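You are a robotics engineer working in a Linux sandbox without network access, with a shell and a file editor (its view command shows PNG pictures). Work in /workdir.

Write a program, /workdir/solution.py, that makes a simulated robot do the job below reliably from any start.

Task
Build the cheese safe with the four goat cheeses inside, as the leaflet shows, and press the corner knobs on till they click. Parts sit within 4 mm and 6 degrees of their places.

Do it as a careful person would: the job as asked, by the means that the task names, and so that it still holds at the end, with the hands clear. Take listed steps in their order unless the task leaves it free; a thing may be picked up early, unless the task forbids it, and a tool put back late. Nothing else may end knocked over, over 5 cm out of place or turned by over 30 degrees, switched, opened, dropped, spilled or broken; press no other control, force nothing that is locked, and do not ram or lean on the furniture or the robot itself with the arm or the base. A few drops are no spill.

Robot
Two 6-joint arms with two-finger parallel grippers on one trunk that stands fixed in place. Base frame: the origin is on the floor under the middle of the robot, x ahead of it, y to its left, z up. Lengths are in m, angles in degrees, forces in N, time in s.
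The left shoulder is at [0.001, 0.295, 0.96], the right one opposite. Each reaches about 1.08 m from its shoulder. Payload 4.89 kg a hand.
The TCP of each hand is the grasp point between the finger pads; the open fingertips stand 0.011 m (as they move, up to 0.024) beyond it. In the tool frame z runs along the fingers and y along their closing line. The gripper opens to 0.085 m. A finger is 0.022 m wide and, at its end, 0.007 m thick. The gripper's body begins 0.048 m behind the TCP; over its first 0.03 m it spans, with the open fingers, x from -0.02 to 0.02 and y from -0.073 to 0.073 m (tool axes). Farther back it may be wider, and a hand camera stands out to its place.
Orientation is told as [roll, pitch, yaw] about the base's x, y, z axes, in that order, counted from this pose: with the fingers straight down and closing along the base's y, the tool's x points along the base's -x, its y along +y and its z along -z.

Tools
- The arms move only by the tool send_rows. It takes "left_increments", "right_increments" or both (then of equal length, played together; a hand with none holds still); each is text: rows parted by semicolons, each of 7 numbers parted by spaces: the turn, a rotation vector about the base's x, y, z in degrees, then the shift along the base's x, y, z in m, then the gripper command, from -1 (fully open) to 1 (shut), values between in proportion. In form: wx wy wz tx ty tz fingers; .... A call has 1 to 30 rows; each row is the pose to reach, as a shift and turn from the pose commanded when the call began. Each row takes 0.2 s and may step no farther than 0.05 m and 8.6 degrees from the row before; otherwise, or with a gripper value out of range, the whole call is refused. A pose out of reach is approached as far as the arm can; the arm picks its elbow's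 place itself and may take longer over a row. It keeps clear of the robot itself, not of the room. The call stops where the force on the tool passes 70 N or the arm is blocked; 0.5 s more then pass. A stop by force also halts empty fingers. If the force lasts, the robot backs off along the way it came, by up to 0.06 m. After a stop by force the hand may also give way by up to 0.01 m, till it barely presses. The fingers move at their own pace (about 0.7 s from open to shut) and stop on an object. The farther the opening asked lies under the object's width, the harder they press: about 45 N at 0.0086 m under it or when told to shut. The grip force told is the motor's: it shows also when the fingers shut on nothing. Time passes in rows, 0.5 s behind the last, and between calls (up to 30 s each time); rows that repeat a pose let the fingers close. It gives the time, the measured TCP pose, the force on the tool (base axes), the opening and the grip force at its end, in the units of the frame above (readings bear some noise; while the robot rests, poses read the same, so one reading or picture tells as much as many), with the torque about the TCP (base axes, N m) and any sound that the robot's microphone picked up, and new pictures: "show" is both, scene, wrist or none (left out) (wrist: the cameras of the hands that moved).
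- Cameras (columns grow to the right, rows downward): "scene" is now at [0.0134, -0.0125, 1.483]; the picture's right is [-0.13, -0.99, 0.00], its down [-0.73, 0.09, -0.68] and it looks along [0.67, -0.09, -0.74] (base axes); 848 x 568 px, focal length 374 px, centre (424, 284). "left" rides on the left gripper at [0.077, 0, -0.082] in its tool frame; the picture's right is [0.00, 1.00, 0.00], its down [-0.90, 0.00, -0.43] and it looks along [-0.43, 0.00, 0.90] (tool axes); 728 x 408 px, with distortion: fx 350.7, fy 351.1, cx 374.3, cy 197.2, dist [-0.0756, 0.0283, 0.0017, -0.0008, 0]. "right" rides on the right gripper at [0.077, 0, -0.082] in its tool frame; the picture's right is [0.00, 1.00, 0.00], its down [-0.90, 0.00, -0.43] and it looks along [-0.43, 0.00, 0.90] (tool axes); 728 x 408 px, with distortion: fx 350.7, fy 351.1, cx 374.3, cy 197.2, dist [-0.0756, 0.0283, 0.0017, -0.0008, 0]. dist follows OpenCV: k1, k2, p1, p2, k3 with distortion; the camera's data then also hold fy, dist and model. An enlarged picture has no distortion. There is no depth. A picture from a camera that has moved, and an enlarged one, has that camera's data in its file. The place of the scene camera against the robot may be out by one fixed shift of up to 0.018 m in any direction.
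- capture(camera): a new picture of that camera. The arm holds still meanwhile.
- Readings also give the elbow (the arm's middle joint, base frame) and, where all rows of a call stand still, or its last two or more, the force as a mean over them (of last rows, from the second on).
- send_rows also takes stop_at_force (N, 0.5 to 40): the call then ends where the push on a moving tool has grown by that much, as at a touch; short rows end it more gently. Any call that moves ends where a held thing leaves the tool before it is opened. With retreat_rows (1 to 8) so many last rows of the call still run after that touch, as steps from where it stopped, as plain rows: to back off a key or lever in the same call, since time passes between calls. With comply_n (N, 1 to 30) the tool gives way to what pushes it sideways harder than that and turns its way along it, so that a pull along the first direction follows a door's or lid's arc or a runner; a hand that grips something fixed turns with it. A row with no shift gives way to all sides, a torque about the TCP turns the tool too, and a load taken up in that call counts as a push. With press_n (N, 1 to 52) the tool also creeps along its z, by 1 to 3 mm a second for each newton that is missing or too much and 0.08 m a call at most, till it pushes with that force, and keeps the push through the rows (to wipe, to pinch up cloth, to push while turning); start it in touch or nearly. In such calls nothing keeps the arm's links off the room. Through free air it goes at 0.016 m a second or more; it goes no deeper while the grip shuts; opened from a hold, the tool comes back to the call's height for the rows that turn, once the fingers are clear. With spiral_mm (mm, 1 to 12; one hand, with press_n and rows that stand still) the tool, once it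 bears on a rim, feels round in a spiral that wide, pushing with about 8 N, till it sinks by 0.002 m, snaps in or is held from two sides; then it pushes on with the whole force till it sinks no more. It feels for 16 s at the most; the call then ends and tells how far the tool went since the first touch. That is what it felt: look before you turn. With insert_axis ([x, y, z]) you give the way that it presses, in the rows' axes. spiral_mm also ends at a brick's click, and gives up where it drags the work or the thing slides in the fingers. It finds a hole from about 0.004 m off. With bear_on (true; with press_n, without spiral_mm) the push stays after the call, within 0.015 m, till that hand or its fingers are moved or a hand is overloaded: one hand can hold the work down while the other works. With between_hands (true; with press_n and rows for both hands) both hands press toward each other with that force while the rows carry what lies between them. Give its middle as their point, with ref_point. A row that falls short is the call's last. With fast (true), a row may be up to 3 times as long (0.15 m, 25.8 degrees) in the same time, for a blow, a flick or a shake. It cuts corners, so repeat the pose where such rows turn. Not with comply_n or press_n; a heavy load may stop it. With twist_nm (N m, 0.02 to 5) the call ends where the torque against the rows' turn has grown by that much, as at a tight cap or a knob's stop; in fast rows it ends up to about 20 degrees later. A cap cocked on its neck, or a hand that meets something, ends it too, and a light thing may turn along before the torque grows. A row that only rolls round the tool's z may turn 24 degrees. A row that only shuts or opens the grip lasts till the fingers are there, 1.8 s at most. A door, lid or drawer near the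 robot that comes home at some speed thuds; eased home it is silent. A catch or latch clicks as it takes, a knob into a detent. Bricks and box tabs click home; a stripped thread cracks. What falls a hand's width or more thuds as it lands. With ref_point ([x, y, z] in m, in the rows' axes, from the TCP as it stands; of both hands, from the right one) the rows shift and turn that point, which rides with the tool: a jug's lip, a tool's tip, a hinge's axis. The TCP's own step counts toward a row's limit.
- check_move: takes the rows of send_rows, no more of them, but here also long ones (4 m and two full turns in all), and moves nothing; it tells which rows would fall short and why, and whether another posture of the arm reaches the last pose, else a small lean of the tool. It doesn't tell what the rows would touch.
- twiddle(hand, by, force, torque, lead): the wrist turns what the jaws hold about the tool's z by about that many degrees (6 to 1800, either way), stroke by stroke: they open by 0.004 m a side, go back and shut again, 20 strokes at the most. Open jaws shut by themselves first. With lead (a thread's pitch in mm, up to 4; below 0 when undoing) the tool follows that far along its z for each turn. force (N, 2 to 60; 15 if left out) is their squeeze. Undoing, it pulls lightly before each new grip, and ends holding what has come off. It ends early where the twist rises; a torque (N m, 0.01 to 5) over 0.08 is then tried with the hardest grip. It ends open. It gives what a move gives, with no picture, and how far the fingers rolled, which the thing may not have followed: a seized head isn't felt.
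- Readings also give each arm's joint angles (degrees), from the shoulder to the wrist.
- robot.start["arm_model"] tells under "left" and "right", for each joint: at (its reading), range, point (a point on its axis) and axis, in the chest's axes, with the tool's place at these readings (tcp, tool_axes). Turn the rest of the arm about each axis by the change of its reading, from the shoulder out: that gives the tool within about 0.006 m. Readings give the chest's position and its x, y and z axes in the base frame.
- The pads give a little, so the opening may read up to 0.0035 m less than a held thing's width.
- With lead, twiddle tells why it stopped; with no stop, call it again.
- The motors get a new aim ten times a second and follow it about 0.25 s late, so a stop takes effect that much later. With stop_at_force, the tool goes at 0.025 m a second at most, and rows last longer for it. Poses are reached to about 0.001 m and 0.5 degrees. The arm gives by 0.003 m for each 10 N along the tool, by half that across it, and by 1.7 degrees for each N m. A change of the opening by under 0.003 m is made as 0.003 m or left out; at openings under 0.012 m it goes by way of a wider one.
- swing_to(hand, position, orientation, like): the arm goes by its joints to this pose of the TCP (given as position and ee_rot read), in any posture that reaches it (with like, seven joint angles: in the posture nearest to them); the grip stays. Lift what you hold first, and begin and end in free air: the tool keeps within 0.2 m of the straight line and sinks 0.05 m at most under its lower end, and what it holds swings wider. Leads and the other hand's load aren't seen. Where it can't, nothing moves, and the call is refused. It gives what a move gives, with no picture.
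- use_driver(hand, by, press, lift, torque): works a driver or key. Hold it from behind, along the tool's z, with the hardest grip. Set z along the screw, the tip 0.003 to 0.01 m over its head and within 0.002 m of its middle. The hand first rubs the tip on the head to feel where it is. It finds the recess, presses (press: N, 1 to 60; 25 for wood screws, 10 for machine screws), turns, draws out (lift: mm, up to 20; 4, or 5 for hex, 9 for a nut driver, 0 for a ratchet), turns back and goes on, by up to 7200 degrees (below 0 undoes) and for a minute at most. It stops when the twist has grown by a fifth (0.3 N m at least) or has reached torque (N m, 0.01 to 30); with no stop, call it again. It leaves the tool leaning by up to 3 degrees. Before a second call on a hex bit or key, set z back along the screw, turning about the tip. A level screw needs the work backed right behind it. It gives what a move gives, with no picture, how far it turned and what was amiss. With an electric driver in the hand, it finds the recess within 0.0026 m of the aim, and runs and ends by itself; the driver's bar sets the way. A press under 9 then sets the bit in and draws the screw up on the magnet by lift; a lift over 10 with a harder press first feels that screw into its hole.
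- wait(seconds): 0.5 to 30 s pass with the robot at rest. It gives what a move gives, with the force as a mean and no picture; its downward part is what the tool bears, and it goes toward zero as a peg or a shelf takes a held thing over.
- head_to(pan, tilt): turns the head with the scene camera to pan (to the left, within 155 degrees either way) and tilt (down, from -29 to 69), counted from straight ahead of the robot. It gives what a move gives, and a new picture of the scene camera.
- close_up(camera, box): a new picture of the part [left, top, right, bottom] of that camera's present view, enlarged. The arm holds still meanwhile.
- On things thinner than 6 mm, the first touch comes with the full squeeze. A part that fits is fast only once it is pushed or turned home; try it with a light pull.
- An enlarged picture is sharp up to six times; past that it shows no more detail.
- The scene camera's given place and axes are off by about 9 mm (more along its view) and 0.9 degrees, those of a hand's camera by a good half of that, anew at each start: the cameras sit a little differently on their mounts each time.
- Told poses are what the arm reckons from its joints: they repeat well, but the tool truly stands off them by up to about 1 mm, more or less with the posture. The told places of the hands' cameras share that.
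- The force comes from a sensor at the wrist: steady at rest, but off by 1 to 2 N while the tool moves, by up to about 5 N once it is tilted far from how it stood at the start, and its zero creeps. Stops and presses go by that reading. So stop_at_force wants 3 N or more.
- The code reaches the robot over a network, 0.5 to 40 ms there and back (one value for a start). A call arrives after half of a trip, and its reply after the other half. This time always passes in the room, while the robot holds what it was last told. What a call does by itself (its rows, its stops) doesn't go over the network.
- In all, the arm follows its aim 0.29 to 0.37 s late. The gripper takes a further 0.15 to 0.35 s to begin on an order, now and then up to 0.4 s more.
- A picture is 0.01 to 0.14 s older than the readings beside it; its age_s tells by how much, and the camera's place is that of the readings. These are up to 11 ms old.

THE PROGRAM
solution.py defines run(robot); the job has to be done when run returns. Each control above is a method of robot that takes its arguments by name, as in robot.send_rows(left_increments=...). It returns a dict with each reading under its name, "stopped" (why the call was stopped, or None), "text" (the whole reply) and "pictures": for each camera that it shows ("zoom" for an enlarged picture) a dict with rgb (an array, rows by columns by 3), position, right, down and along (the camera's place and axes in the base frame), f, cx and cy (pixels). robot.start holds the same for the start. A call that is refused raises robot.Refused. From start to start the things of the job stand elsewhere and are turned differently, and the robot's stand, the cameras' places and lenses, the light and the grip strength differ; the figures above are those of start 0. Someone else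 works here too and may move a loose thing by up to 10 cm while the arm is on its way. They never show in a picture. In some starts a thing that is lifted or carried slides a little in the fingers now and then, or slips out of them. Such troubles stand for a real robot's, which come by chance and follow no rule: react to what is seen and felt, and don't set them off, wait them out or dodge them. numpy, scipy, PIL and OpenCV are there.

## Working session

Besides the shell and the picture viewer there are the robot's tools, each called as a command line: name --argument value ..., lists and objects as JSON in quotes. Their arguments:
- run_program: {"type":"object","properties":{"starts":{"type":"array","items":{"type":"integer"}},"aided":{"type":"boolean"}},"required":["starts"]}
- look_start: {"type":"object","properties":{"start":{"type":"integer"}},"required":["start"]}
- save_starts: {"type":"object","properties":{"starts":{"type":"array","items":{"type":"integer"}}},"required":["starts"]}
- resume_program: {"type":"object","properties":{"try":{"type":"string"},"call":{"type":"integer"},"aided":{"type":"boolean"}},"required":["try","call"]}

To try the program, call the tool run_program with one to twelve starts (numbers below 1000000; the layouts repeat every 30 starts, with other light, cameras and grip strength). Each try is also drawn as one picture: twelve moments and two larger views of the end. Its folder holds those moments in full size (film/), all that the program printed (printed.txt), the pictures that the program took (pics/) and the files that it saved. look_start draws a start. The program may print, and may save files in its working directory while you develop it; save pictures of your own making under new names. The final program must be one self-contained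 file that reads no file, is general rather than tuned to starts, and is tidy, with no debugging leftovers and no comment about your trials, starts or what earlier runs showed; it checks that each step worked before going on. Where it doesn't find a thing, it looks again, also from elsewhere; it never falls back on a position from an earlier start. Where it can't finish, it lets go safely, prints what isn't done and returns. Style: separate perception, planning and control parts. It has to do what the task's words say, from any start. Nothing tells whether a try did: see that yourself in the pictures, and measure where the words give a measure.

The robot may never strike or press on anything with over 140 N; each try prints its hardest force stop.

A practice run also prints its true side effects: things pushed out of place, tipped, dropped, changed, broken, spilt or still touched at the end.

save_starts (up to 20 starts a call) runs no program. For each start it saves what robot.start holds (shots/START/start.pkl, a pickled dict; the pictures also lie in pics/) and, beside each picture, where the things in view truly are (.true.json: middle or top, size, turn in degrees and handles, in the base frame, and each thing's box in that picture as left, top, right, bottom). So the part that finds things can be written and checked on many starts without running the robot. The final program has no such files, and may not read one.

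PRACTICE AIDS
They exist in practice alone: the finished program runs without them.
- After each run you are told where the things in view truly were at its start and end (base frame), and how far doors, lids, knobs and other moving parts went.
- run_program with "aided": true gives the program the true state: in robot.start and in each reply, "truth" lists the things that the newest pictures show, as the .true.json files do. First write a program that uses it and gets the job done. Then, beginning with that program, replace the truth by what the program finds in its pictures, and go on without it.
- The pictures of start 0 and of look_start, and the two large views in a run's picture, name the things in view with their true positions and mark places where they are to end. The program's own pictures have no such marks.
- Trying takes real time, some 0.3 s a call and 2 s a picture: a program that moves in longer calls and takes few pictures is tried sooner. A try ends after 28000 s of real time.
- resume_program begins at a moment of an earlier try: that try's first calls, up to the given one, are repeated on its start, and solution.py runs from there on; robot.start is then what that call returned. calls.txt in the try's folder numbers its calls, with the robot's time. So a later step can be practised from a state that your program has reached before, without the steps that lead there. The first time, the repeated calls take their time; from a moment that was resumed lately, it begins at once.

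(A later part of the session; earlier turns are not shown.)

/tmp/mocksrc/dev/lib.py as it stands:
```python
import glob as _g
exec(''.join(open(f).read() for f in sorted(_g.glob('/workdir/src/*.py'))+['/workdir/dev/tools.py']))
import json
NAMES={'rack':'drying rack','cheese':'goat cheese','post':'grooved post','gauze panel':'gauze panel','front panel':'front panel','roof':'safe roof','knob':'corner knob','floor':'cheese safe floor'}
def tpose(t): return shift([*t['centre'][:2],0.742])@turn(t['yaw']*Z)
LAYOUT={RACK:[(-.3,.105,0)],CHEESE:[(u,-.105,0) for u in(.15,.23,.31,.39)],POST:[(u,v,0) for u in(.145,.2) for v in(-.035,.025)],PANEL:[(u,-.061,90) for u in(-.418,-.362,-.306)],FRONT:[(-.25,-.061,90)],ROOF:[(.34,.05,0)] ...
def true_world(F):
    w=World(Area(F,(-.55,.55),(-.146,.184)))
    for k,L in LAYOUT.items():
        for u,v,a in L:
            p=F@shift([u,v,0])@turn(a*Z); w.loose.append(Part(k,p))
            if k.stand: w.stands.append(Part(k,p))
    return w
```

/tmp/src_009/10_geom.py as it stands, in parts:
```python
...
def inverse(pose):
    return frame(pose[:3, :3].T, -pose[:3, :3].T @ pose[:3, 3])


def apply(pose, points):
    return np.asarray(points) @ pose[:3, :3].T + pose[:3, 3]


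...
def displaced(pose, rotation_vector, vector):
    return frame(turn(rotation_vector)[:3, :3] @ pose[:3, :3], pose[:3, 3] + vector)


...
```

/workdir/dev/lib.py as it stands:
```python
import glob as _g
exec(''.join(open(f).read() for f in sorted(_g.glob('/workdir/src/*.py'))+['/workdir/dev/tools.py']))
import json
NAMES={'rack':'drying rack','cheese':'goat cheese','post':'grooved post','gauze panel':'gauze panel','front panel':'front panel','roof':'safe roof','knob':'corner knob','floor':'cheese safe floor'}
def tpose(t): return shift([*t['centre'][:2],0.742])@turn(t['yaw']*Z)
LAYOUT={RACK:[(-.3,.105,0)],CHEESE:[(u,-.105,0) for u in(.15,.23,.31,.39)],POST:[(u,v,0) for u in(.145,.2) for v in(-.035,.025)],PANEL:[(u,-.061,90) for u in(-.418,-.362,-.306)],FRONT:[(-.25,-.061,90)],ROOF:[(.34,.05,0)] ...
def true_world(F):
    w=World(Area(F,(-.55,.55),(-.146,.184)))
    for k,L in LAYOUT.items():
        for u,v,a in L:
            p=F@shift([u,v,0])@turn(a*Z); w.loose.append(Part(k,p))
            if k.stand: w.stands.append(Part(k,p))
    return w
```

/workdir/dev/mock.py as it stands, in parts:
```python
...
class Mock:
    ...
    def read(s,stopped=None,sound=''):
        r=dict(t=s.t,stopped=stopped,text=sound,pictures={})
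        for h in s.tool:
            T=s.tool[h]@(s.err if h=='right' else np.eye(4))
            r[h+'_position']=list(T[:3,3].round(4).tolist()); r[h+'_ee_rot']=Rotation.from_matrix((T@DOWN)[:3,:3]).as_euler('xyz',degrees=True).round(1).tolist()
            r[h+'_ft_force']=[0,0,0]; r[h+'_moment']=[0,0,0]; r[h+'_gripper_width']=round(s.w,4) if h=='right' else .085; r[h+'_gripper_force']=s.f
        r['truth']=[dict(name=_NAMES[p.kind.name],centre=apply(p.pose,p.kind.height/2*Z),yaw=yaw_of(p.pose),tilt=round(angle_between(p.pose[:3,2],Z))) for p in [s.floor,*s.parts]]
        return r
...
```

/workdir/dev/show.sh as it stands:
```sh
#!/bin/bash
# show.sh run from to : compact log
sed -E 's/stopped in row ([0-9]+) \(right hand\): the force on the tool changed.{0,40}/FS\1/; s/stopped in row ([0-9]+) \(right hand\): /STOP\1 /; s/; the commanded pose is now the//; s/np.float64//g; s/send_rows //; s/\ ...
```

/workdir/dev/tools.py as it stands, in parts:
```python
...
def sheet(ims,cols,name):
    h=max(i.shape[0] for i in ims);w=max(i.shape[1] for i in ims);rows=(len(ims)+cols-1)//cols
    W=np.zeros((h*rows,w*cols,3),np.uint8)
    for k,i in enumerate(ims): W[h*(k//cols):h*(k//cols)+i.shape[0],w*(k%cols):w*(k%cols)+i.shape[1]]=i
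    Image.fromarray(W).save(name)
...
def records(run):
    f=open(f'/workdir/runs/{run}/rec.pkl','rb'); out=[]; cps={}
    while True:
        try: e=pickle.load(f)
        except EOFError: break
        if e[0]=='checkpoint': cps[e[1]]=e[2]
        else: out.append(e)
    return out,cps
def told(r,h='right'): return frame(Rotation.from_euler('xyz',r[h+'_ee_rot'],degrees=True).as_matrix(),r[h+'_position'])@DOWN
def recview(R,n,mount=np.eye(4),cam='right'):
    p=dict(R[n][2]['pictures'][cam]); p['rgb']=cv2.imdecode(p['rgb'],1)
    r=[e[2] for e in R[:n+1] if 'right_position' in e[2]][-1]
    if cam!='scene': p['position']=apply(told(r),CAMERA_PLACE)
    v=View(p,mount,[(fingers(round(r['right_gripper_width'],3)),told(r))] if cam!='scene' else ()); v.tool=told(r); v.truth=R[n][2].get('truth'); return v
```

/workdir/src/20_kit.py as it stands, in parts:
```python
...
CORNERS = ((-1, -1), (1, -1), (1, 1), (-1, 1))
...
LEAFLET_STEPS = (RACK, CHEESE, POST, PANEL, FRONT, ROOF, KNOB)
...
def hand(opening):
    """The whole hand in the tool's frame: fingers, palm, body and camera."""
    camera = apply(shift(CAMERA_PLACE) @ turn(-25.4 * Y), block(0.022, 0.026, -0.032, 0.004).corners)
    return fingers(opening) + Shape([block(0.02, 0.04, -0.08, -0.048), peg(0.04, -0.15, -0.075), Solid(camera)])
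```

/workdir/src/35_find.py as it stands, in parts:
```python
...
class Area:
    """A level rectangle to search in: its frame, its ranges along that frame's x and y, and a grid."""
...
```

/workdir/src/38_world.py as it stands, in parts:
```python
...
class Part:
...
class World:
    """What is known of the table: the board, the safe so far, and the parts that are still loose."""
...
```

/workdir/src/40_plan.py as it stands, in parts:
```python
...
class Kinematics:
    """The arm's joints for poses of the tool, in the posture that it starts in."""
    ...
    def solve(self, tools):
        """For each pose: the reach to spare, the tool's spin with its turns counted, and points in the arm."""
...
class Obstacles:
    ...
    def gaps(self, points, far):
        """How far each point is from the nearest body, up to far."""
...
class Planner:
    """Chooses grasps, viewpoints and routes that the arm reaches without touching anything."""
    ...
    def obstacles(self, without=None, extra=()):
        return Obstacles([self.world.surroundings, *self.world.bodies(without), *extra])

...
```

```bash
cd /workdir; export OMP_NUM_THREADS=1 OPENBLAS_NUM_THREADS=1; cat > dev/f1.py <<'EOF'
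exec(open('/workdir/dev/data.py').read())
R,c=records('012_start330')
st=c[192]
w=World(Area(*st['board'])); w.floor=st['floor']; K={k.name:k for k in LEAFLET_STEPS}
w.built=[(K[k],i) for k,i in st['built']]; w.loose=[Part(K[k],p) for k,p in st['loose']]; w.stands=[Part(K[k],p) for k,p in st['stands']]
kin=Kinematics.__new__(Kinematics); kin.__dict__.update(st['kin']); pl=Planner(kin,w)
start=told(R[191][2]) if 'right_position' in R[191][2] else None
print(R[193][0],R[193][2]['text'])
rows=[np.array(r.split(),float) for r in R[193][1]['right_increments'].split(';')]
ob=pl.obstacles()
for r in rows:
    T=displaced(start,r[:3],r[3:6]); sk=hand(0.038).skin; g=ob.gaps(apply(T,sk),0.05); i=g.argmin()
    links=kin.solve(T)[2]; gl=ob.gaps(links,0.1)-0.05
    print(apply(inverse(w.floor),T[:3,3]),'gap %.3f'%g[i],sk[i],'links %.3f'%gl.min(),gl.argmin())
T=told(R[193][2]); print('actual',apply(inverse(w.floor),T[:3,3])); g=ob.gaps(apply(T,sk),0.05); print(g.min(),sk[g.argmin()])
for a,b in CORNERS:
    print(a,b,'roof corner in tool',apply(inverse(T)@w.floor,(a*.095,b*.095,0.152)),'knob',apply(inverse(T)@w.floor,(a*.075,b*.075,0.17)))
EOF
python dev/f1.py
```

```text
send_rows t: 402.3
left_position: [0.4493, 0.3504, 1.0998]
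left_ee_rot: [-0.1, 0.0, -0.1]
left_ft_force: [0.5, -0.6, -0.1]
left_moment: [0.05, 0.11, -0.01]
left_gripper_width: 0.0853
left_gripper_force: 0.0
left_joint angles: [-9.7, -16.2, 0.0, 110.1, 93.9, 90.0, -9.7]
left_elbow: [-0.0558, 0.393, 1.3681]
right_position: [0.6447, -0.2538, 0.8282]
right_ee_rot: [1.8, 10.0, -119.3]
right_ft_force: [-8.4, 6.0, 7.8]
right_moment: [-0.65, -1.0, 0.15]
right_gripper_width: 0.0384
right_gripper_force: 1.1
right_joint angles: [-0.1, 26.5, 0.0, 110.2, 143.2, 82.1, 119.8]
right_elbow: [0.2501, -0.413, 1.34]
right joints allow a turn about the tool's z of: [50.0, -290.0]
chest position: [-0.0004, 0.0001, 0.9602]
chest axes: [[1.0, 0.0, 0.0004], [0.0, 1.0, -0.0002], [-0.0004, 0.0002, 1.0]]
head pan, tilt: [-8.0, 48.5]
heard: pop, pop
[-0.1103 -0.0666  0.2456] gap 0.042 [0.011  0.019  0.0229] links 0.050 0
[-0.1405 -0.0632  0.2324] gap 0.032 [-0.011   0.026   0.0229] links 0.050 0
[-0.1706 -0.0598  0.2193] gap 0.047 [-0.011   0.026   0.0229] links 0.050 0
[-0.1706 -0.0598  0.2193] gap 0.047 [-0.011   0.026   0.0229] links 0.050 0
[-0.1773 -0.0719  0.1787] gap 0.038 [-0.0122  0.0445 -0.0151] links 0.050 0
[-0.1839 -0.084   0.1381] gap 0.037 [-0.0135  0.05   -0.0351] links 0.050 0
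[-0.1905 -0.0961  0.0975] gap 0.042 [-0.0135  0.05   -0.0351] links 0.050 0
[-0.1905 -0.0961  0.0975] gap 0.042 [-0.0135  0.05   -0.0351] links 0.050 0
[-0.1641 -0.1083  0.0901] gap 0.023 [ 0.0135  0.05   -0.0351] links 0.042 0
[-0.1378 -0.1205  0.0826] gap 0.007 [ 0.02   0.04  -0.064] links 0.032 0
actual [-0.1398 -0.1204  0.0862]
0.010465377549930044 [ 0.02   0.04  -0.064]
-1 -1 roof corner in tool [ 0.0236  0.0519 -0.0611] knob [ 0.0404  0.077  -0.0756]
1 -1 roof corner in tool [-0.0269  0.235  -0.0642] knob [ 0.0005  0.2216 -0.0781]
1 1 roof corner in tool [ 0.1532  0.2854 -0.0309] knob [ 0.1427  0.2613 -0.0518]
-1 1 roof corner in tool [ 0.2038  0.1022 -0.0277] knob [ 0.1826  0.1168 -0.0493]
```

View /workdir/runs/012_start330/film.png

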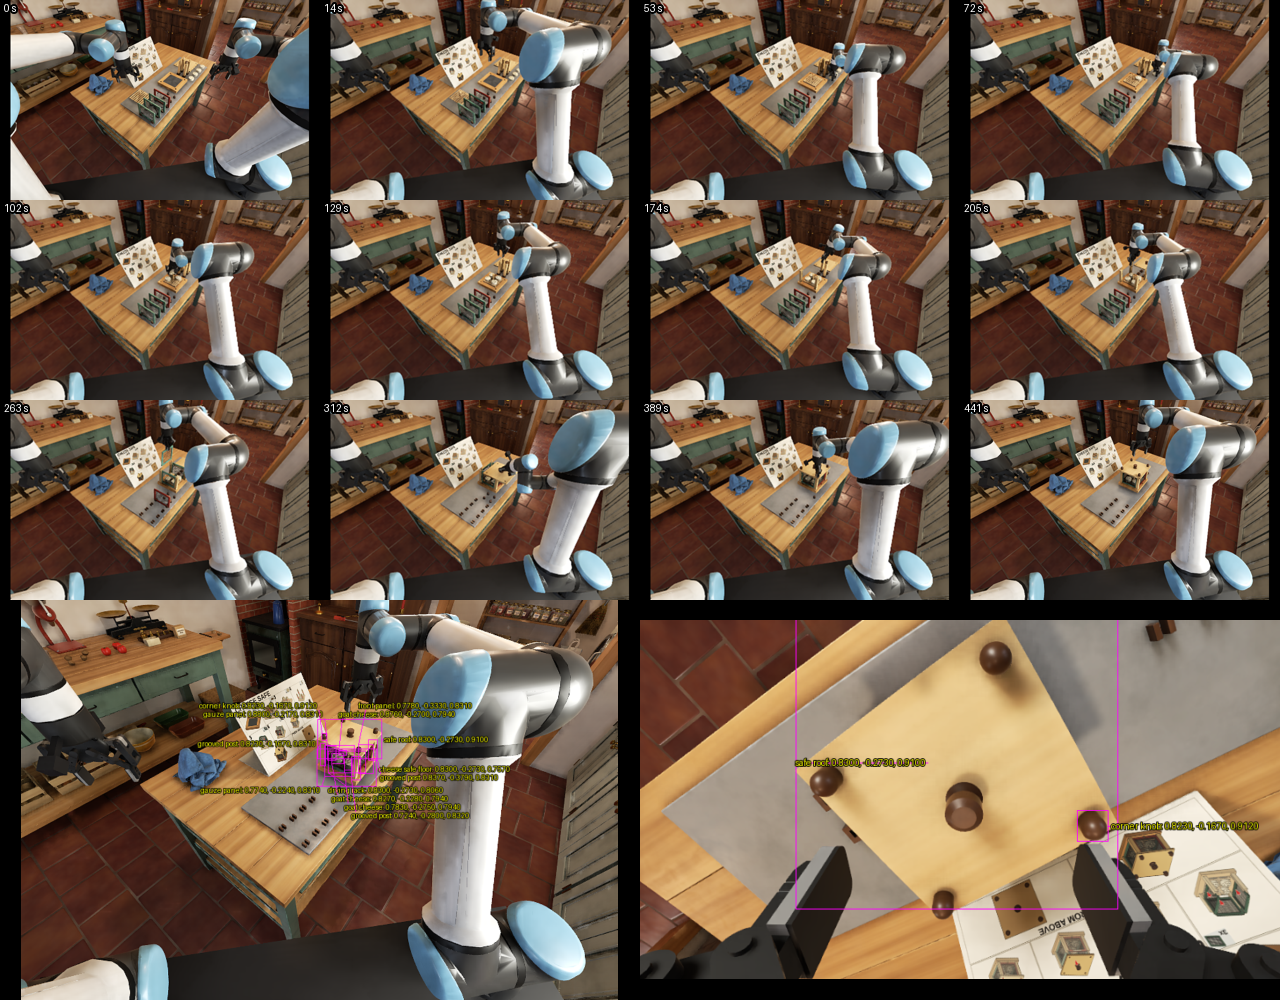

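```bash
cd /workdir; for r in 327 331; do echo ==== $r; dev/show.sh 012_start$r 0 1000 200 | awk '/built 5/{p=1} p' | grep -v "^   #" | head -40; done; echo; dev/show.sh 012_start326 0 1000 200 | grep -B12 -A8 "isn't where" | head -40
```

```text
==== 327
== call 67 t 134 cpu 33 built 5
  job post 0 0 0 15 17.5125
  found post 0 0.9024 492.0 1
 loose post q 0.90/492 (-54.7 1.3 -0.0 mm; 0.0 0.0 -0.9) err(0.7 0.1 1.0; yaw 0.4 tilt 0)
  job post 0 0 0 5 5.347
  found post 0 0.9191 408.0 1
 loose post q 0.92/408 (-54.3 0.1 0.0 mm; 0.0 0.0 -1.0) err(0.2 -0.7 1.1; yaw 0.0 tilt 0)
  job post 0 0 0 5 9.9457
  job post 0 0 90 5 12.587
  job post 0 0 270 -5 12.6767
  job post 0 0 0 10 14.984
  job post 0 0 90 10 17.472
  job post 0 0 270 -10 17.5934
  job post 0 0 180 -5 19.0469
  job post 0 0 0 15 20.0164
  job post 0 0 90 15 22.3351
  job post 0 0 270 -15 22.5094
  job post 0 0 0 0 22.8528
  job post 0 0 180 -10 24.2861
  job post 0 0 0 20 24.7136
  job post 0 0 90 0 25.6507
  job post 0 0 270 0 25.7297
  job post 0 0 90 20 27.1777
  job post 0 0 270 -20 27.4262
  job post 3 0 0 0 28.9945
  job post 0 0 180 -15 29.3758
  job post 0 0 0 25 30.0275
  job post 0 0 180 0 31.7738
  job post 0 0 90 25 32.0002
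  job post 0 0 270 -25 32.3448
  job post 3 0 0 5 34.0337
  job post 3 0 90 0 34.0785
  job post 3 0 0 -5 34.1022
  job post 0 0 180 -20 34.4422
  job post 0 0 0 30 35.3469
  job post 1 0 0 5 35.9707
  job post 0 0 90 30 36.8673
  job post 0 0 270 -30 37.2665
  job post 3 0 180 0 37.8826
  job post 1 0 270 -5 38.4539
==== 331
== call 65 t 126 cpu 29 built 5
  job post 0 0 0 10 15.1066
  found post 0 0.9161 429.0 1
 loose post q 0.92/429 (-54.5 0.9 0.1 mm; 0.0 0.0 -1.1) err(0.1 -0.0 -0.3; yaw 0.2 tilt 0)
  job post 0 0 0 5 7.095
  job post 0 0 0 10 12.108
  job post 0 0 90 5 13.0569
  job post 0 0 270 -5 13.2226
  job post 0 0 180 -5 16.0415
  job post 0 0 0 0 16.3319
  job post 0 0 0 15 17.1029
  job post 0 0 90 10 17.9891
  job post 0 0 270 -10 18.1867
  job post 0 0 180 -10 21.1774
  job post 0 0 0 20 22.1404
  job post 0 0 90 0 22.3773
  job post 0 0 270 0 22.5324
  job post 0 0 90 15 22.9063
  job post 0 0 270 -15 23.1567
  job post 0 0 180 0 25.1768
  job post 0 0 180 -15 26.2394
  job post 0 0 0 25 27.1035
  job post 0 0 90 20 27.8089
  job post 0 0 270 -20 28.1335
  job post 0 0 180 -20 31.2963
  job post 3 0 0 5 32.1451
 loose post q 0.88/417 (1.2 0.0 0.1 mm; 0.0 0.0 -0.6) err(0.3 0.8 -0.3; yaw -0.4 tilt 0)
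 held post q 0.84/530 vs grip (-0.2 -0.1 0.1 mm; -0.2 0.5 0.0) err(1.8 -0.5 -1.2; yaw 0.1 tilt 0)
 safe q 0.74/978 err(-0.4 -0.3 -0.8; yaw 0.2 tilt 0) part vs seat (-2.2 -0.2 31.2 mm; -0.2 0.7 -0.1)
  gap post (0, 0) 0.0002
 placed post 3 q 0.81/372 (0.3 -0.2 -0.3 mm; -0.1 -0.0 -0.2) err(1.4 0.3 -0.1; yaw 0.2 tilt 0)
== call 76 t 181 cpu 75 built 6
  job post 0 0 270 -5 8.6573
  job post 0 0 0 5 11.5531
  job post 0 0 270 -10 13.6124
  job post 0 0 0 10 16.5983
  job post 0 0 90 5 17.6573
  job post 0 0 270 0 17.9792
  job post 0 0 270 -15 18.5699
  job post 0 0 180 -5 20.644

  job roof 0 0 250 -35 41.1184
   #149 317.7 n17  [1.0347, -0.4804, 0.8278] [0.0, 35.0, -155.6] F [0.1, -0.3, 0.9] w 0.0499 0.1  
 loose roof q 0.98/1486 (-0.3 -0.2 -0.0 mm; 0.0 0.0 -0.1) err(0.3 -1.2 -0.9; yaw 0.0 tilt 0)
   #151 320.6 n2 f4 [1.0625, -0.4672, 0.7822] [0.1, 34.9, -156.1] F [0.2, -0.3, 0.6] w 0.0499 0.0  
   #152 322.1 n1  [1.0624, -0.4674, 0.7822] [0.1, 34.9, -156.1] F [-0.5, -0.5, 0.9] w 0.0281 26.4  
   #153 328.0 n20  [0.6997, -0.2987, 0.9624] [0.0, 34.9, -155.8] F [0.2, -0.6, -1.4] w 0.0281 26.8  
 held roof q 0.91/1705 vs grip (0.1 -0.1 -0.1 mm; 0.1 0.0 0.1) err(0.6 -1.3 -0.8; yaw 0.3 tilt 0)
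 safe q 0.55/215 err(0.9 -1.1 -0.8; yaw 0.1 tilt 0) part vs seat (-34.2 -94.0 33.0 mm; 0.1 0.0 0.2)
   #155 333.8 n19  [1.0626, -0.4675, 0.7935] [0.0, 35.0, -155.8] F [0.1, -0.1, -1.6] w 0.0281 25.9  
   #156 335.7 n2 f12 [1.0631, -0.4671, 0.7821] [0.1, 35.1, -155.7] F [0.1, -0.2, 0.7] w 0.0281 26.6 FS2
  gap roof (0, 0) -0.0002
   #157 337.8 n4  [1.0335, -0.48, 0.8263] [0.1, 35.1, -156.2] F [0.0, -0.3, 0.3] w 0.0499 0.1  
  mishap the safe isn't where it was
   #158 342.9 n22  [0.7604, -0.2647, 1.0405] [0.1, -0.2, 14.1] F [-0.3, -0.2, -0.1] w 0.0848 0.1  
== call 159 t 343 cpu 52 built 13
  job roof 0 0 250 -35 44.1264
   #160 349.6 n22  [1.0346, -0.48, 0.8283] [-0.3, 35.0, -156.1] F [0.2, 0.0, 0.7] w 0.0499 0.0  
 loose roof q 0.98/1506 (0.4 0.7 -0.0 mm; 0.0 0.0 -0.0) err(-0.0 -1.3 -0.9; yaw -0.0 tilt 0)
   #162 352.5 n2 f4 [1.0639, -0.4673, 0.7817] [-0.3, 35.0, -156.0] F [0.1, -0.1, 0.9] w 0.0499 0.1  
   #163 354.4 n1  [1.0638, -0.4673, 0.7821] [-0.2, 35.0, -156.3] F [-0.6, -0.1, 1.3] w 0.0281 26.9  
   #164 360.4 n20  [0.6996, -0.2985, 0.9624] [0.0, 35.1, -155.9] F [0.2, 0.0, -1.5] w 0.0281 26.6  
```

```bash
cd /workdir; dev/show.sh 012_start325 0 1000 200 | awk '/slipped out/{p=1} p' | head -120
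```

```text
  mishap the cheese has slipped out of the fingers
   #34 62.1 n10  [0.7901, -0.2765, 1.0409] [0.2, 0.1, 14.9] F [0.4, -0.7, -0.5] w 0.0852 0.1  
 placed cheese 0 q 0.37/171 (-1.2 -4.0 -0.1 mm; 0.0 -0.0 0.0) err(-184.2 72.5 40.8; yaw 0.0 tilt 0)
 placed cheese 1 q 0.27/165 (-1.7 2.4 0.1 mm; -0.0 -0.0 0.0) err(-118.2 72.5 40.8; yaw 0.0 tilt 0)
 placed cheese 2 q 0.24/123 (-2.6 -1.3 -0.3 mm; 0.0 -0.0 0.0) err(-118.2 138.5 40.8; yaw 0.0 tilt 0)
 placed cheese 3 q 0.38/159 (-0.2 3.0 0.2 mm; -0.0 0.0 0.0) err(-184.2 138.5 40.8; yaw 0.0 tilt 0)
== call 35 t 62 cpu 15 built 1
   #36 63.6 n4  [0.8005, -0.2945, 1.0412] [0.0, 0.0, 45.0] F [-0.5, 0.5, 0.3] w 0.0852 0.2  
   #38 66.0 n8  [0.7562, -0.2623, 1.0412] [0.1, -10.0, -15.0] F [-0.2, -0.6, 0.1] w 0.0852 0.0  
  found cheese 11 0.7077 195.0 2
  job cheese 1 0 315 0 10.2442
   #40 71.0 n12  [0.875, -0.5323, 0.8204] [-0.1, -0.1, -90.0] F [-0.4, 0.1, -0.3] w 0.0624 0.1  
 loose cheese q 0.41/333 (0.7 2.5 -0.2 mm; 0.0 0.0 0.0) err(-3.2 3.7 3.0; yaw 15.0 tilt 24)
   #42 73.9 n10  [0.8902, -0.3524, 1.0414] [-0.4, -9.8, -35.0] F [-0.1, -0.2, 0.2] w 0.0852 0.0  
   #44 76.1 n7  [0.9323, -0.4903, 1.0413] [0.0, -9.9, 15.1] F [-0.5, 0.1, 0.0] w 0.0852 0.0  
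  found cheese 0 0.7538 195.0 1
  found cheese 0 0.7969 192.0 1
   #46 79.3 n8  [0.9034, -0.3892, 1.0408] [0.0, -0.2, 75.2] F [0.2, 0.2, -0.2] w 0.0852 0.1  
   #48 82.2 n10  [0.9472, -0.55, 1.0412] [0.0, -19.9, 0.1] F [-0.8, 0.0, 0.1] w 0.0852 0.1  
  found cheese 0 0.7538 195.0 1
  found cheese 0 0.7969 192.0 1
   #50 85.3 n8  [0.7563, -0.2629, 1.0411] [-0.2, -10.0, -15.0] F [0.2, -0.1, -0.3] w 0.0852 0.0  
   #52 87.7 n8  [0.8006, -0.2952, 1.0412] [0.1, 0.0, 45.0] F [0.1, 0.6, -0.4] w 0.0852 0.0  
  found cheese 0 0.7209 387.0 3
  job cheese 1 0 135 0 8.7316
   #54 91.9 n8  [0.8769, -0.5321, 0.8194] [0.1, 0.0, 90.0] F [0.2, 0.2, 0.4] w 0.0624 0.0  
  found cheese 11 0.6486 333.0 1
 loose cheese q 0.65/333 (1.5 -1.1 -0.7 mm; 0.0 0.0 0.0) err(-0.1 -0.7 2.1; yaw 15.0 tilt 24)
   #56 95.7 n2 f4 [0.8771, -0.535, 0.7649] [0.1, 0.0, 90.0] F [-0.4, -0.4, 0.6] w 0.0624 0.1  
   #57 96.9 n1  [0.8771, -0.5351, 0.7651] [0.1, 0.0, 90.0] F [-0.3, -0.6, 1.2] w 0.0512 11.8  
   #58 97.7 n1  [0.8771, -0.5351, 0.7651] [0.1, 0.0, 90.0] F [-0.2, -0.7, 1.2] w 0.0512 11.9  
   #59 102.0 n16  [0.8282, -0.3131, 0.8195] [0.2, 0.0, 90.0] F [0.3, -0.9, -0.2] w 0.0512 11.3  
 held cheese q 0.67/423 vs grip (-1.2 0.8 0.9 mm; 4.3 4.2 -0.0) err(-0.1 -0.1 2.4; yaw 15.1 tilt 25)
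 safe q 0.99/1263 err(-0.6 -0.2 -0.0; yaw 0.0 tilt 0) part vs seat (-1.3 0.5 12.0 mm; 4.1 4.4 -0.0)
   #61 103.9 n4  [0.8284, -0.3118, 0.8198] [-0.4, 5.9, 89.9] F [0.0, -1.3, -0.9] w 0.0512 11.5  
 held cheese q 0.63/435 vs grip (-0.1 -0.1 -0.0 mm; -0.0 -0.0 -0.0) err(-0.4 -0.9 1.8; yaw 14.9 tilt 21)
 safe q 0.99/1206 err(-0.7 -0.4 -0.4; yaw 0.0 tilt 0) part vs seat (-0.1 0.1 12.6 mm; 0.3 -0.2 -0.1)
   #63 105.5 n2 f3 [0.8284, -0.3113, 0.8159] [0.2, 6.2, 90.0] F [0.3, -0.5, -0.3] w 0.0512 11.7 FS2
  gap cheese (0, 0) 0.0087
   #64 106.3 n1  [0.8287, -0.3114, 0.8219] [0.2, 6.2, 90.0] F [-0.1, -0.7, -0.9] w 0.0512 11.0  
   #65 107.3 n2  [0.8284, -0.3124, 0.8189] [0.1, 5.7, 90.0] F [0.1, -0.4, -0.3] w 0.0512 11.3  
 held cheese q 0.55/429 vs grip (-0.0 0.1 -0.1 mm; 0.0 0.0 -0.0) err(-0.1 0.1 1.8; yaw 15.0 tilt 18)
 safe q 0.99/1180 err(-0.3 -0.3 -0.2; yaw 0.0 tilt 0) part vs seat (-0.3 -0.6 11.6 mm; 0.1 0.3 -0.0)
   #67 109.1 n2 f3 [0.8298, -0.3128, 0.8152] [0.1, 5.7, 90.0] F [0.3, -0.4, -0.3] w 0.0512 11.6 FS2
  gap cheese (0, 0) 0.0079
   #68 109.9 n1  [0.8294, -0.3126, 0.8212] [0.1, 5.7, 90.0] F [0.0, -0.1, -0.8] w 0.0512 10.9  
   #69 110.9 n2  [0.8288, -0.3118, 0.8189] [-0.3, 6.3, 89.9] F [0.7, -0.2, -0.2] w 0.0512 11.2  
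 held cheese q 0.56/432 vs grip (0.0 0.1 0.5 mm; 0.0 0.0 -0.0) err(-0.7 0.1 1.4; yaw 14.9 tilt 17)
 safe q 0.99/1001 err(-0.6 -0.2 -0.5; yaw 0.0 tilt 0) part vs seat (0.1 -0.0 11.9 mm; -0.0 -0.5 -0.1)
   #71 112.6 n2 f3 [0.8285, -0.3119, 0.8136] [-0.3, 6.4, 89.9] F [0.1, 0.0, -0.5] w 0.0512 10.5 FS2
  gap cheese (0, 0) 0.0066
   #72 113.4 n1  [0.8287, -0.312, 0.8201] [-0.3, 6.3, 89.9] F [0.3, -0.2, -0.4] w 0.0512 10.9  
   #73 114.4 n2  [0.8288, -0.3122, 0.8199] [0.1, 5.7, 90.0] F [0.7, -0.3, -0.2] w 0.0512 10.9  
 held cheese q 0.61/417 vs grip (-0.9 1.2 0.1 mm; 4.3 4.3 0.0) err(-0.7 0.2 -0.2; yaw 15.2 tilt 14)
 safe q 0.99/1346 err(-0.4 -0.2 -0.3; yaw 0.0 tilt 0) part vs seat (-1.0 1.0 12.8 mm; 4.4 4.6 -0.0)
   #75 116.4 n4  [0.8294, -0.3109, 0.8196] [0.0, 12.0, 89.9] F [0.1, -0.2, 0.3] w 0.0512 11.0  
 held cheese q 0.76/420 vs grip (-0.8 0.7 -0.2 mm; 4.3 4.3 -0.0) err(-0.2 0.4 -0.5; yaw 15.1 tilt 13)
 safe q 0.98/1124 err(-0.7 -0.2 -0.5; yaw 0.0 tilt 0) part vs seat (-0.2 1.3 12.6 mm; 4.4 4.4 -0.1)
   #77 118.4 n4  [0.8285, -0.3096, 0.819] [-0.2, 18.3, 90.3] F [0.2, -0.1, -0.1] w 0.0512 10.6  
 held cheese q 0.76/423 vs grip (-0.0 -0.1 -0.1 mm; 0.1 0.1 -0.0) err(0.0 0.4 -0.8; yaw 14.4 tilt 15)
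 safe q 0.99/1065 err(-0.8 -0.4 -0.7; yaw 0.0 tilt 0) part vs seat (0.3 -0.2 12.4 mm; 0.1 -0.2 0.3)
   #79 120.3 n2 f3 [0.8292, -0.3092, 0.8103] [0.4, 18.2, 90.0] F [0.5, -0.4, -0.1] w 0.0508 9.2 FS2
  gap cheese (0, 0) 0.0037
   #80 121.1 n1  [0.8288, -0.3093, 0.8172] [0.3, 18.2, 90.0] F [0.1, -0.6, -0.5] w 0.0508 10.5  
   #81 122.1 n2  [0.8286, -0.3094, 0.819] [-0.2, 18.3, 89.8] F [0.2, -0.3, 0.0] w 0.0508 10.0  
   #82 126.2 n15  [0.8761, -0.5315, 0.7766] [0.2, 18.2, 90.3] F [0.2, -0.7, 0.1] w 0.0508 9.8  
   #83 127.8 n2 f3 [0.877, -0.5311, 0.7665] [0.1, 18.2, 90.3] F [0.1, -0.6, -0.4] w 0.0508 10.0 FS2
  gap cheese (0, 0) 0.0026
   #84 128.6 n1  [0.8769, -0.531, 0.7727] [0.1, 18.2, 90.3] F [0.0, -0.7, -0.8] w 0.0508 10.3  
   #85 130.0 n2 f3 [0.8777, -0.5325, 0.7649] [0.1, 18.2, 90.3] F [0.5, -0.2, 1.1] w 0.0508 10.0 FS2
  gap cheese (1.5, 0) 0.001
   #86 131.8 n4  [0.8773, -0.5157, 0.8148] [-0.1, 18.3, 89.9] F [1.2, -0.4, -0.7] w 0.0616 0.0  
  mishap the cheese doesn't go in
   #87 134.9 n12  [0.7902, -0.2765, 1.0411] [-0.3, 0.0, 15.0] F [0.1, -0.8, 0.0] w 0.0852 0.0  
== call 88 t 135 cpu 25 built 1
  job cheese 3 0 135 0 10.2303
   #89 139.8 n10  [0.8761, -0.5355, 0.8187] [-0.1, 0.0, 90.0] F [-0.2, -0.5, 0.0] w 0.0624 0.1  
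  found cheese 11 0.6161 336.0 1
 loose cheese q 0.62/336 (2.3 -3.0 -0.6 mm; 0.0 0.0 0.0) err(0.1 -0.2 1.5; yaw 14.0 tilt 21)
   #91 142.8 n2 f4 [0.8762, -0.5394, 0.7649] [-0.2, 0.1, 89.8] F [-0.4, -0.4, 0.8] w 0.0624 0.1  
   #92 144.1 n1  [0.8762, -0.5394, 0.765] [-0.2, 0.1, 89.8] F [-0.7, -0.7, 1.0] w 0.0512 12.0  
   #93 144.9 n1  [0.8762, -0.5394, 0.765] [-0.2, 0.1, 89.8] F [-0.6, -0.8, 1.2] w 0.0512 11.9  
   #94 151.2 n21  [0.8289, -0.2196, 0.8195] [0.1, 0.0, 89.8] F [-0.1, -0.3, 0.3] w 0.0512 11.3  
 held cheese q 0.60/357 vs grip (-0.5 -0.0 0.9 mm; 0.1 0.1 -0.0) err(-0.3 -0.5 2.9; yaw 13.8 tilt 21)
 safe q 0.95/1059 err(-0.5 -0.3 -0.3; yaw -0.0 tilt 0) part vs seat (-0.2 0.8 10.8 mm; -0.0 0.1 -0.2)
   #96 152.9 n2 f3 [0.829, -0.2201, 0.8159] [0.2, 0.0, 89.8] F [-0.3, -0.2, -0.3] w 0.0512 11.1 FS2
  gap cheese (0, 0) 0.0072
   #97 153.7 n1  [0.8282, -0.22, 0.8229] [0.1, 0.0, 89.8] F [-0.4, 0.1, -0.9] w 0.0512 11.6  
   #98 154.7 n2  [0.8282, -0.2203, 0.8207] [0.1, 0.0, 90.3] F [-0.6, -0.3, -0.4] w 0.0512 11.4  
 held cheese q 0.65/366 vs grip (-0.7 0.1 1.2 mm; 0.1 0.1 -0.0) err(-0.5 0.2 2.3; yaw 14.3 tilt 18)
 safe q 0.97/1018 err(-0.4 -0.3 -0.1; yaw -0.0 tilt 0) part vs seat (-1.1 0.0 12.9 mm; 0.0 0.2 0.3)
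   #100 156.5 n2 f3 [0.8287, -0.2214, 0.8158] [0.1, 0.0, 90.3] F [-0.4, 0.1, 0.1] w 0.0512 11.1 FS2
  gap cheese (0, 0) 0.008
   #101 157.3 n1  [0.8289, -0.2214, 0.8217] [0.1, 0.0, 90.3] F [0.1, -0.3, -0.9] w 0.0508 10.6  
   #102 158.3 n2  [0.8289, -0.2203, 0.8193] [0.1, 0.0, 89.8] F [0.0, -0.4, -0.3] w 0.0508 10.3  
 held cheese q 0.62/357 vs grip (-0.2 0.3 -0.0 mm; -0.0 -0.0 0.0) err(-0.9 0.3 1.9; yaw 12.8 tilt 14)
 safe q 0.96/1040 err(-0.7 0.0 -0.5; yaw -0.0 tilt 0) part vs seat (-0.5 0.5 11.9 mm; -0.0 0.2 -0.2)
   #104 160.2 n2 f3 [0.8291, -0.2209, 0.813] [0.1, 0.0, 89.8] F [0.2, -0.3, -0.6] w 0.0504 8.5 FS2
  gap cheese (0, 0) 0.0056
   #105 161.0 n1  [0.8288, -0.221, 0.819] [0.1, 0.0, 89.8] F [-0.2, -0.4, -0.4] w 0.0504 8.4  
   #106 162.0 n2  [0.8289, -0.221, 0.8192] [-0.2, 0.6, 89.8] F [0.2, -0.2, -0.5] w 0.0504 8.3  
 held cheese q 0.70/330 vs grip (-0.2 0.4 -0.6 mm; 0.1 0.1 0.0) err(-0.4 0.2 0.2; yaw 11.8 tilt 9)
 safe q 0.95/1058 err(-0.5 -0.3 -0.5; yaw 0.0 tilt 0) part vs seat (-0.1 0.7 11.2 mm; -0.1 -0.4 -0.2)
   #108 163.9 n2 f3 [0.8283, -0.2218, 0.811] [-0.2, 0.6, 89.8] F [-0.1, -0.3, -0.3] w 0.0492 5.5 FS2
  gap cheese (0, 0) 0.003
   #109 164.7 n1  [0.8282, -0.2217, 0.817] [-0.2, 0.6, 89.8] F [-0.1, 0.1, -0.1] w 0.0492 5.7  
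   #110 165.7 n2  [0.8287, -0.2212, 0.8199] [0.1, 0.1, 90.3] F [-0.3, -0.1, -0.5] w 0.0492 5.0  
   #111 172.7 n21  [0.8762, -0.541, 0.7783] [0.1, 0.1, 90.3] F [-0.4, -0.1, 0.2] w 0.0492 5.6  
   #112 174.4 n2 f3 [0.8767, -0.5412, 0.7643] [0.0, 0.1, 90.3] F [-0.4, -0.4, 0.3] w 0.0496 6.8 FS2
  gap cheese (0, 0) -0.0001
   #113 176.2 n4  [0.8767, -0.5411, 0.8177] [0.0, 0.1, 90.3] F [-0.6, -0.4, 0.1] w 0.062 0.0  
  mishap the cheese doesn't go in
   #114 178.9 n10  [0.7902, -0.2768, 1.0411] [-0.3, 0.1, 15.0] F [-0.6, -0.9, -0.3] w 0.0848 0.0  
== call 115 t 179 cpu 33 built 1
  job cheese 1 0 135 0 10.2365
   #116 182.8 n10  [0.8759, -0.5388, 0.8189] [0.1, -0.3, 90.0] F [-0.4, -0.1, 0.6] w 0.062 0.0  
  found cheese 11 0.6126 333.0 1
 loose cheese q 0.61/333 (1.0 -2.8 -0.7 mm; 0.0 0.0 0.0) err(0.5 -0.9 1.8; yaw 12.0 tilt 20)
   #118 185.8 n2 f4 [0.874, -0.5417, 0.7637] [0.1, -0.2, 89.8] F [0.7, -0.3, 0.7] w 0.062 0.0  
   #119 187.0 n1  [0.874, -0.5417, 0.764] [0.2, 0.3, 89.8] F [0.1, -0.7, 1.2] w 0.0508 11.8  
```

```bash
cd /workdir; export OMP_NUM_THREADS=1 OPENBLAS_NUM_THREADS=1; cat > dev/f2.py <<'EOF'
exec(open('/workdir/dev/data.py').read())
R,c=records('012_start325'); st=c[35]
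ims=[]
for n in (39,41,45,49):
    v=recview(R,n,st['mount']); ims.append(v.rgb.astype(np.uint8))
    for t in v.truth:
        if 'cheese' in t['name'] and t['tilt']: print(n,t, apply(inverse(st['floor']),t['centre']))
print(st['board'])
sheet(ims,2,'/workdir/view/a.png')
EOF
python dev/f2.py
```

```text
39 {'name': 'goat cheese', 'centre': [0.877, -0.535, 0.749], 'size': [0.05, 0.05, 0.022], 'yaw': -60.0, 'tilt': 24, 'foot_top_z': [0.727, 0.772]} [ 0.224  -0.1557  0.0078]
41 {'name': 'goat cheese', 'centre': [0.877, -0.535, 0.749], 'size': [0.05, 0.05, 0.022], 'yaw': -60.0, 'tilt': 24, 'foot_top_z': [0.727, 0.772]} [ 0.224  -0.1557  0.0078]
45 {'name': 'goat cheese', 'centre': [0.877, -0.535, 0.749], 'size': [0.05, 0.05, 0.022], 'yaw': -60.0, 'tilt': 24, 'foot_top_z': [0.727, 0.772]} [ 0.224  -0.1557  0.0078]
49 {'name': 'goat cheese', 'centre': [0.877, -0.535, 0.749], 'size': [0.05, 0.05, 0.022], 'yaw': -60.0, 'tilt': 24, 'foot_top_z': [0.727, 0.772]} [ 0.224  -0.1557  0.0078]
(array([[ 0.7072,  0.707 ,  0.    ,  0.8289],
       [-0.707 ,  0.7072,  0.    , -0.2664],
       [ 0.    ,  0.    ,  1.    ,  0.7412],
       [ 0.    ,  0.    ,  0.    ,  1.    ]]), (-0.55, 0.55), (np.float64(-0.14399999999999996), np.float64(0.18400000000000005)))
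```

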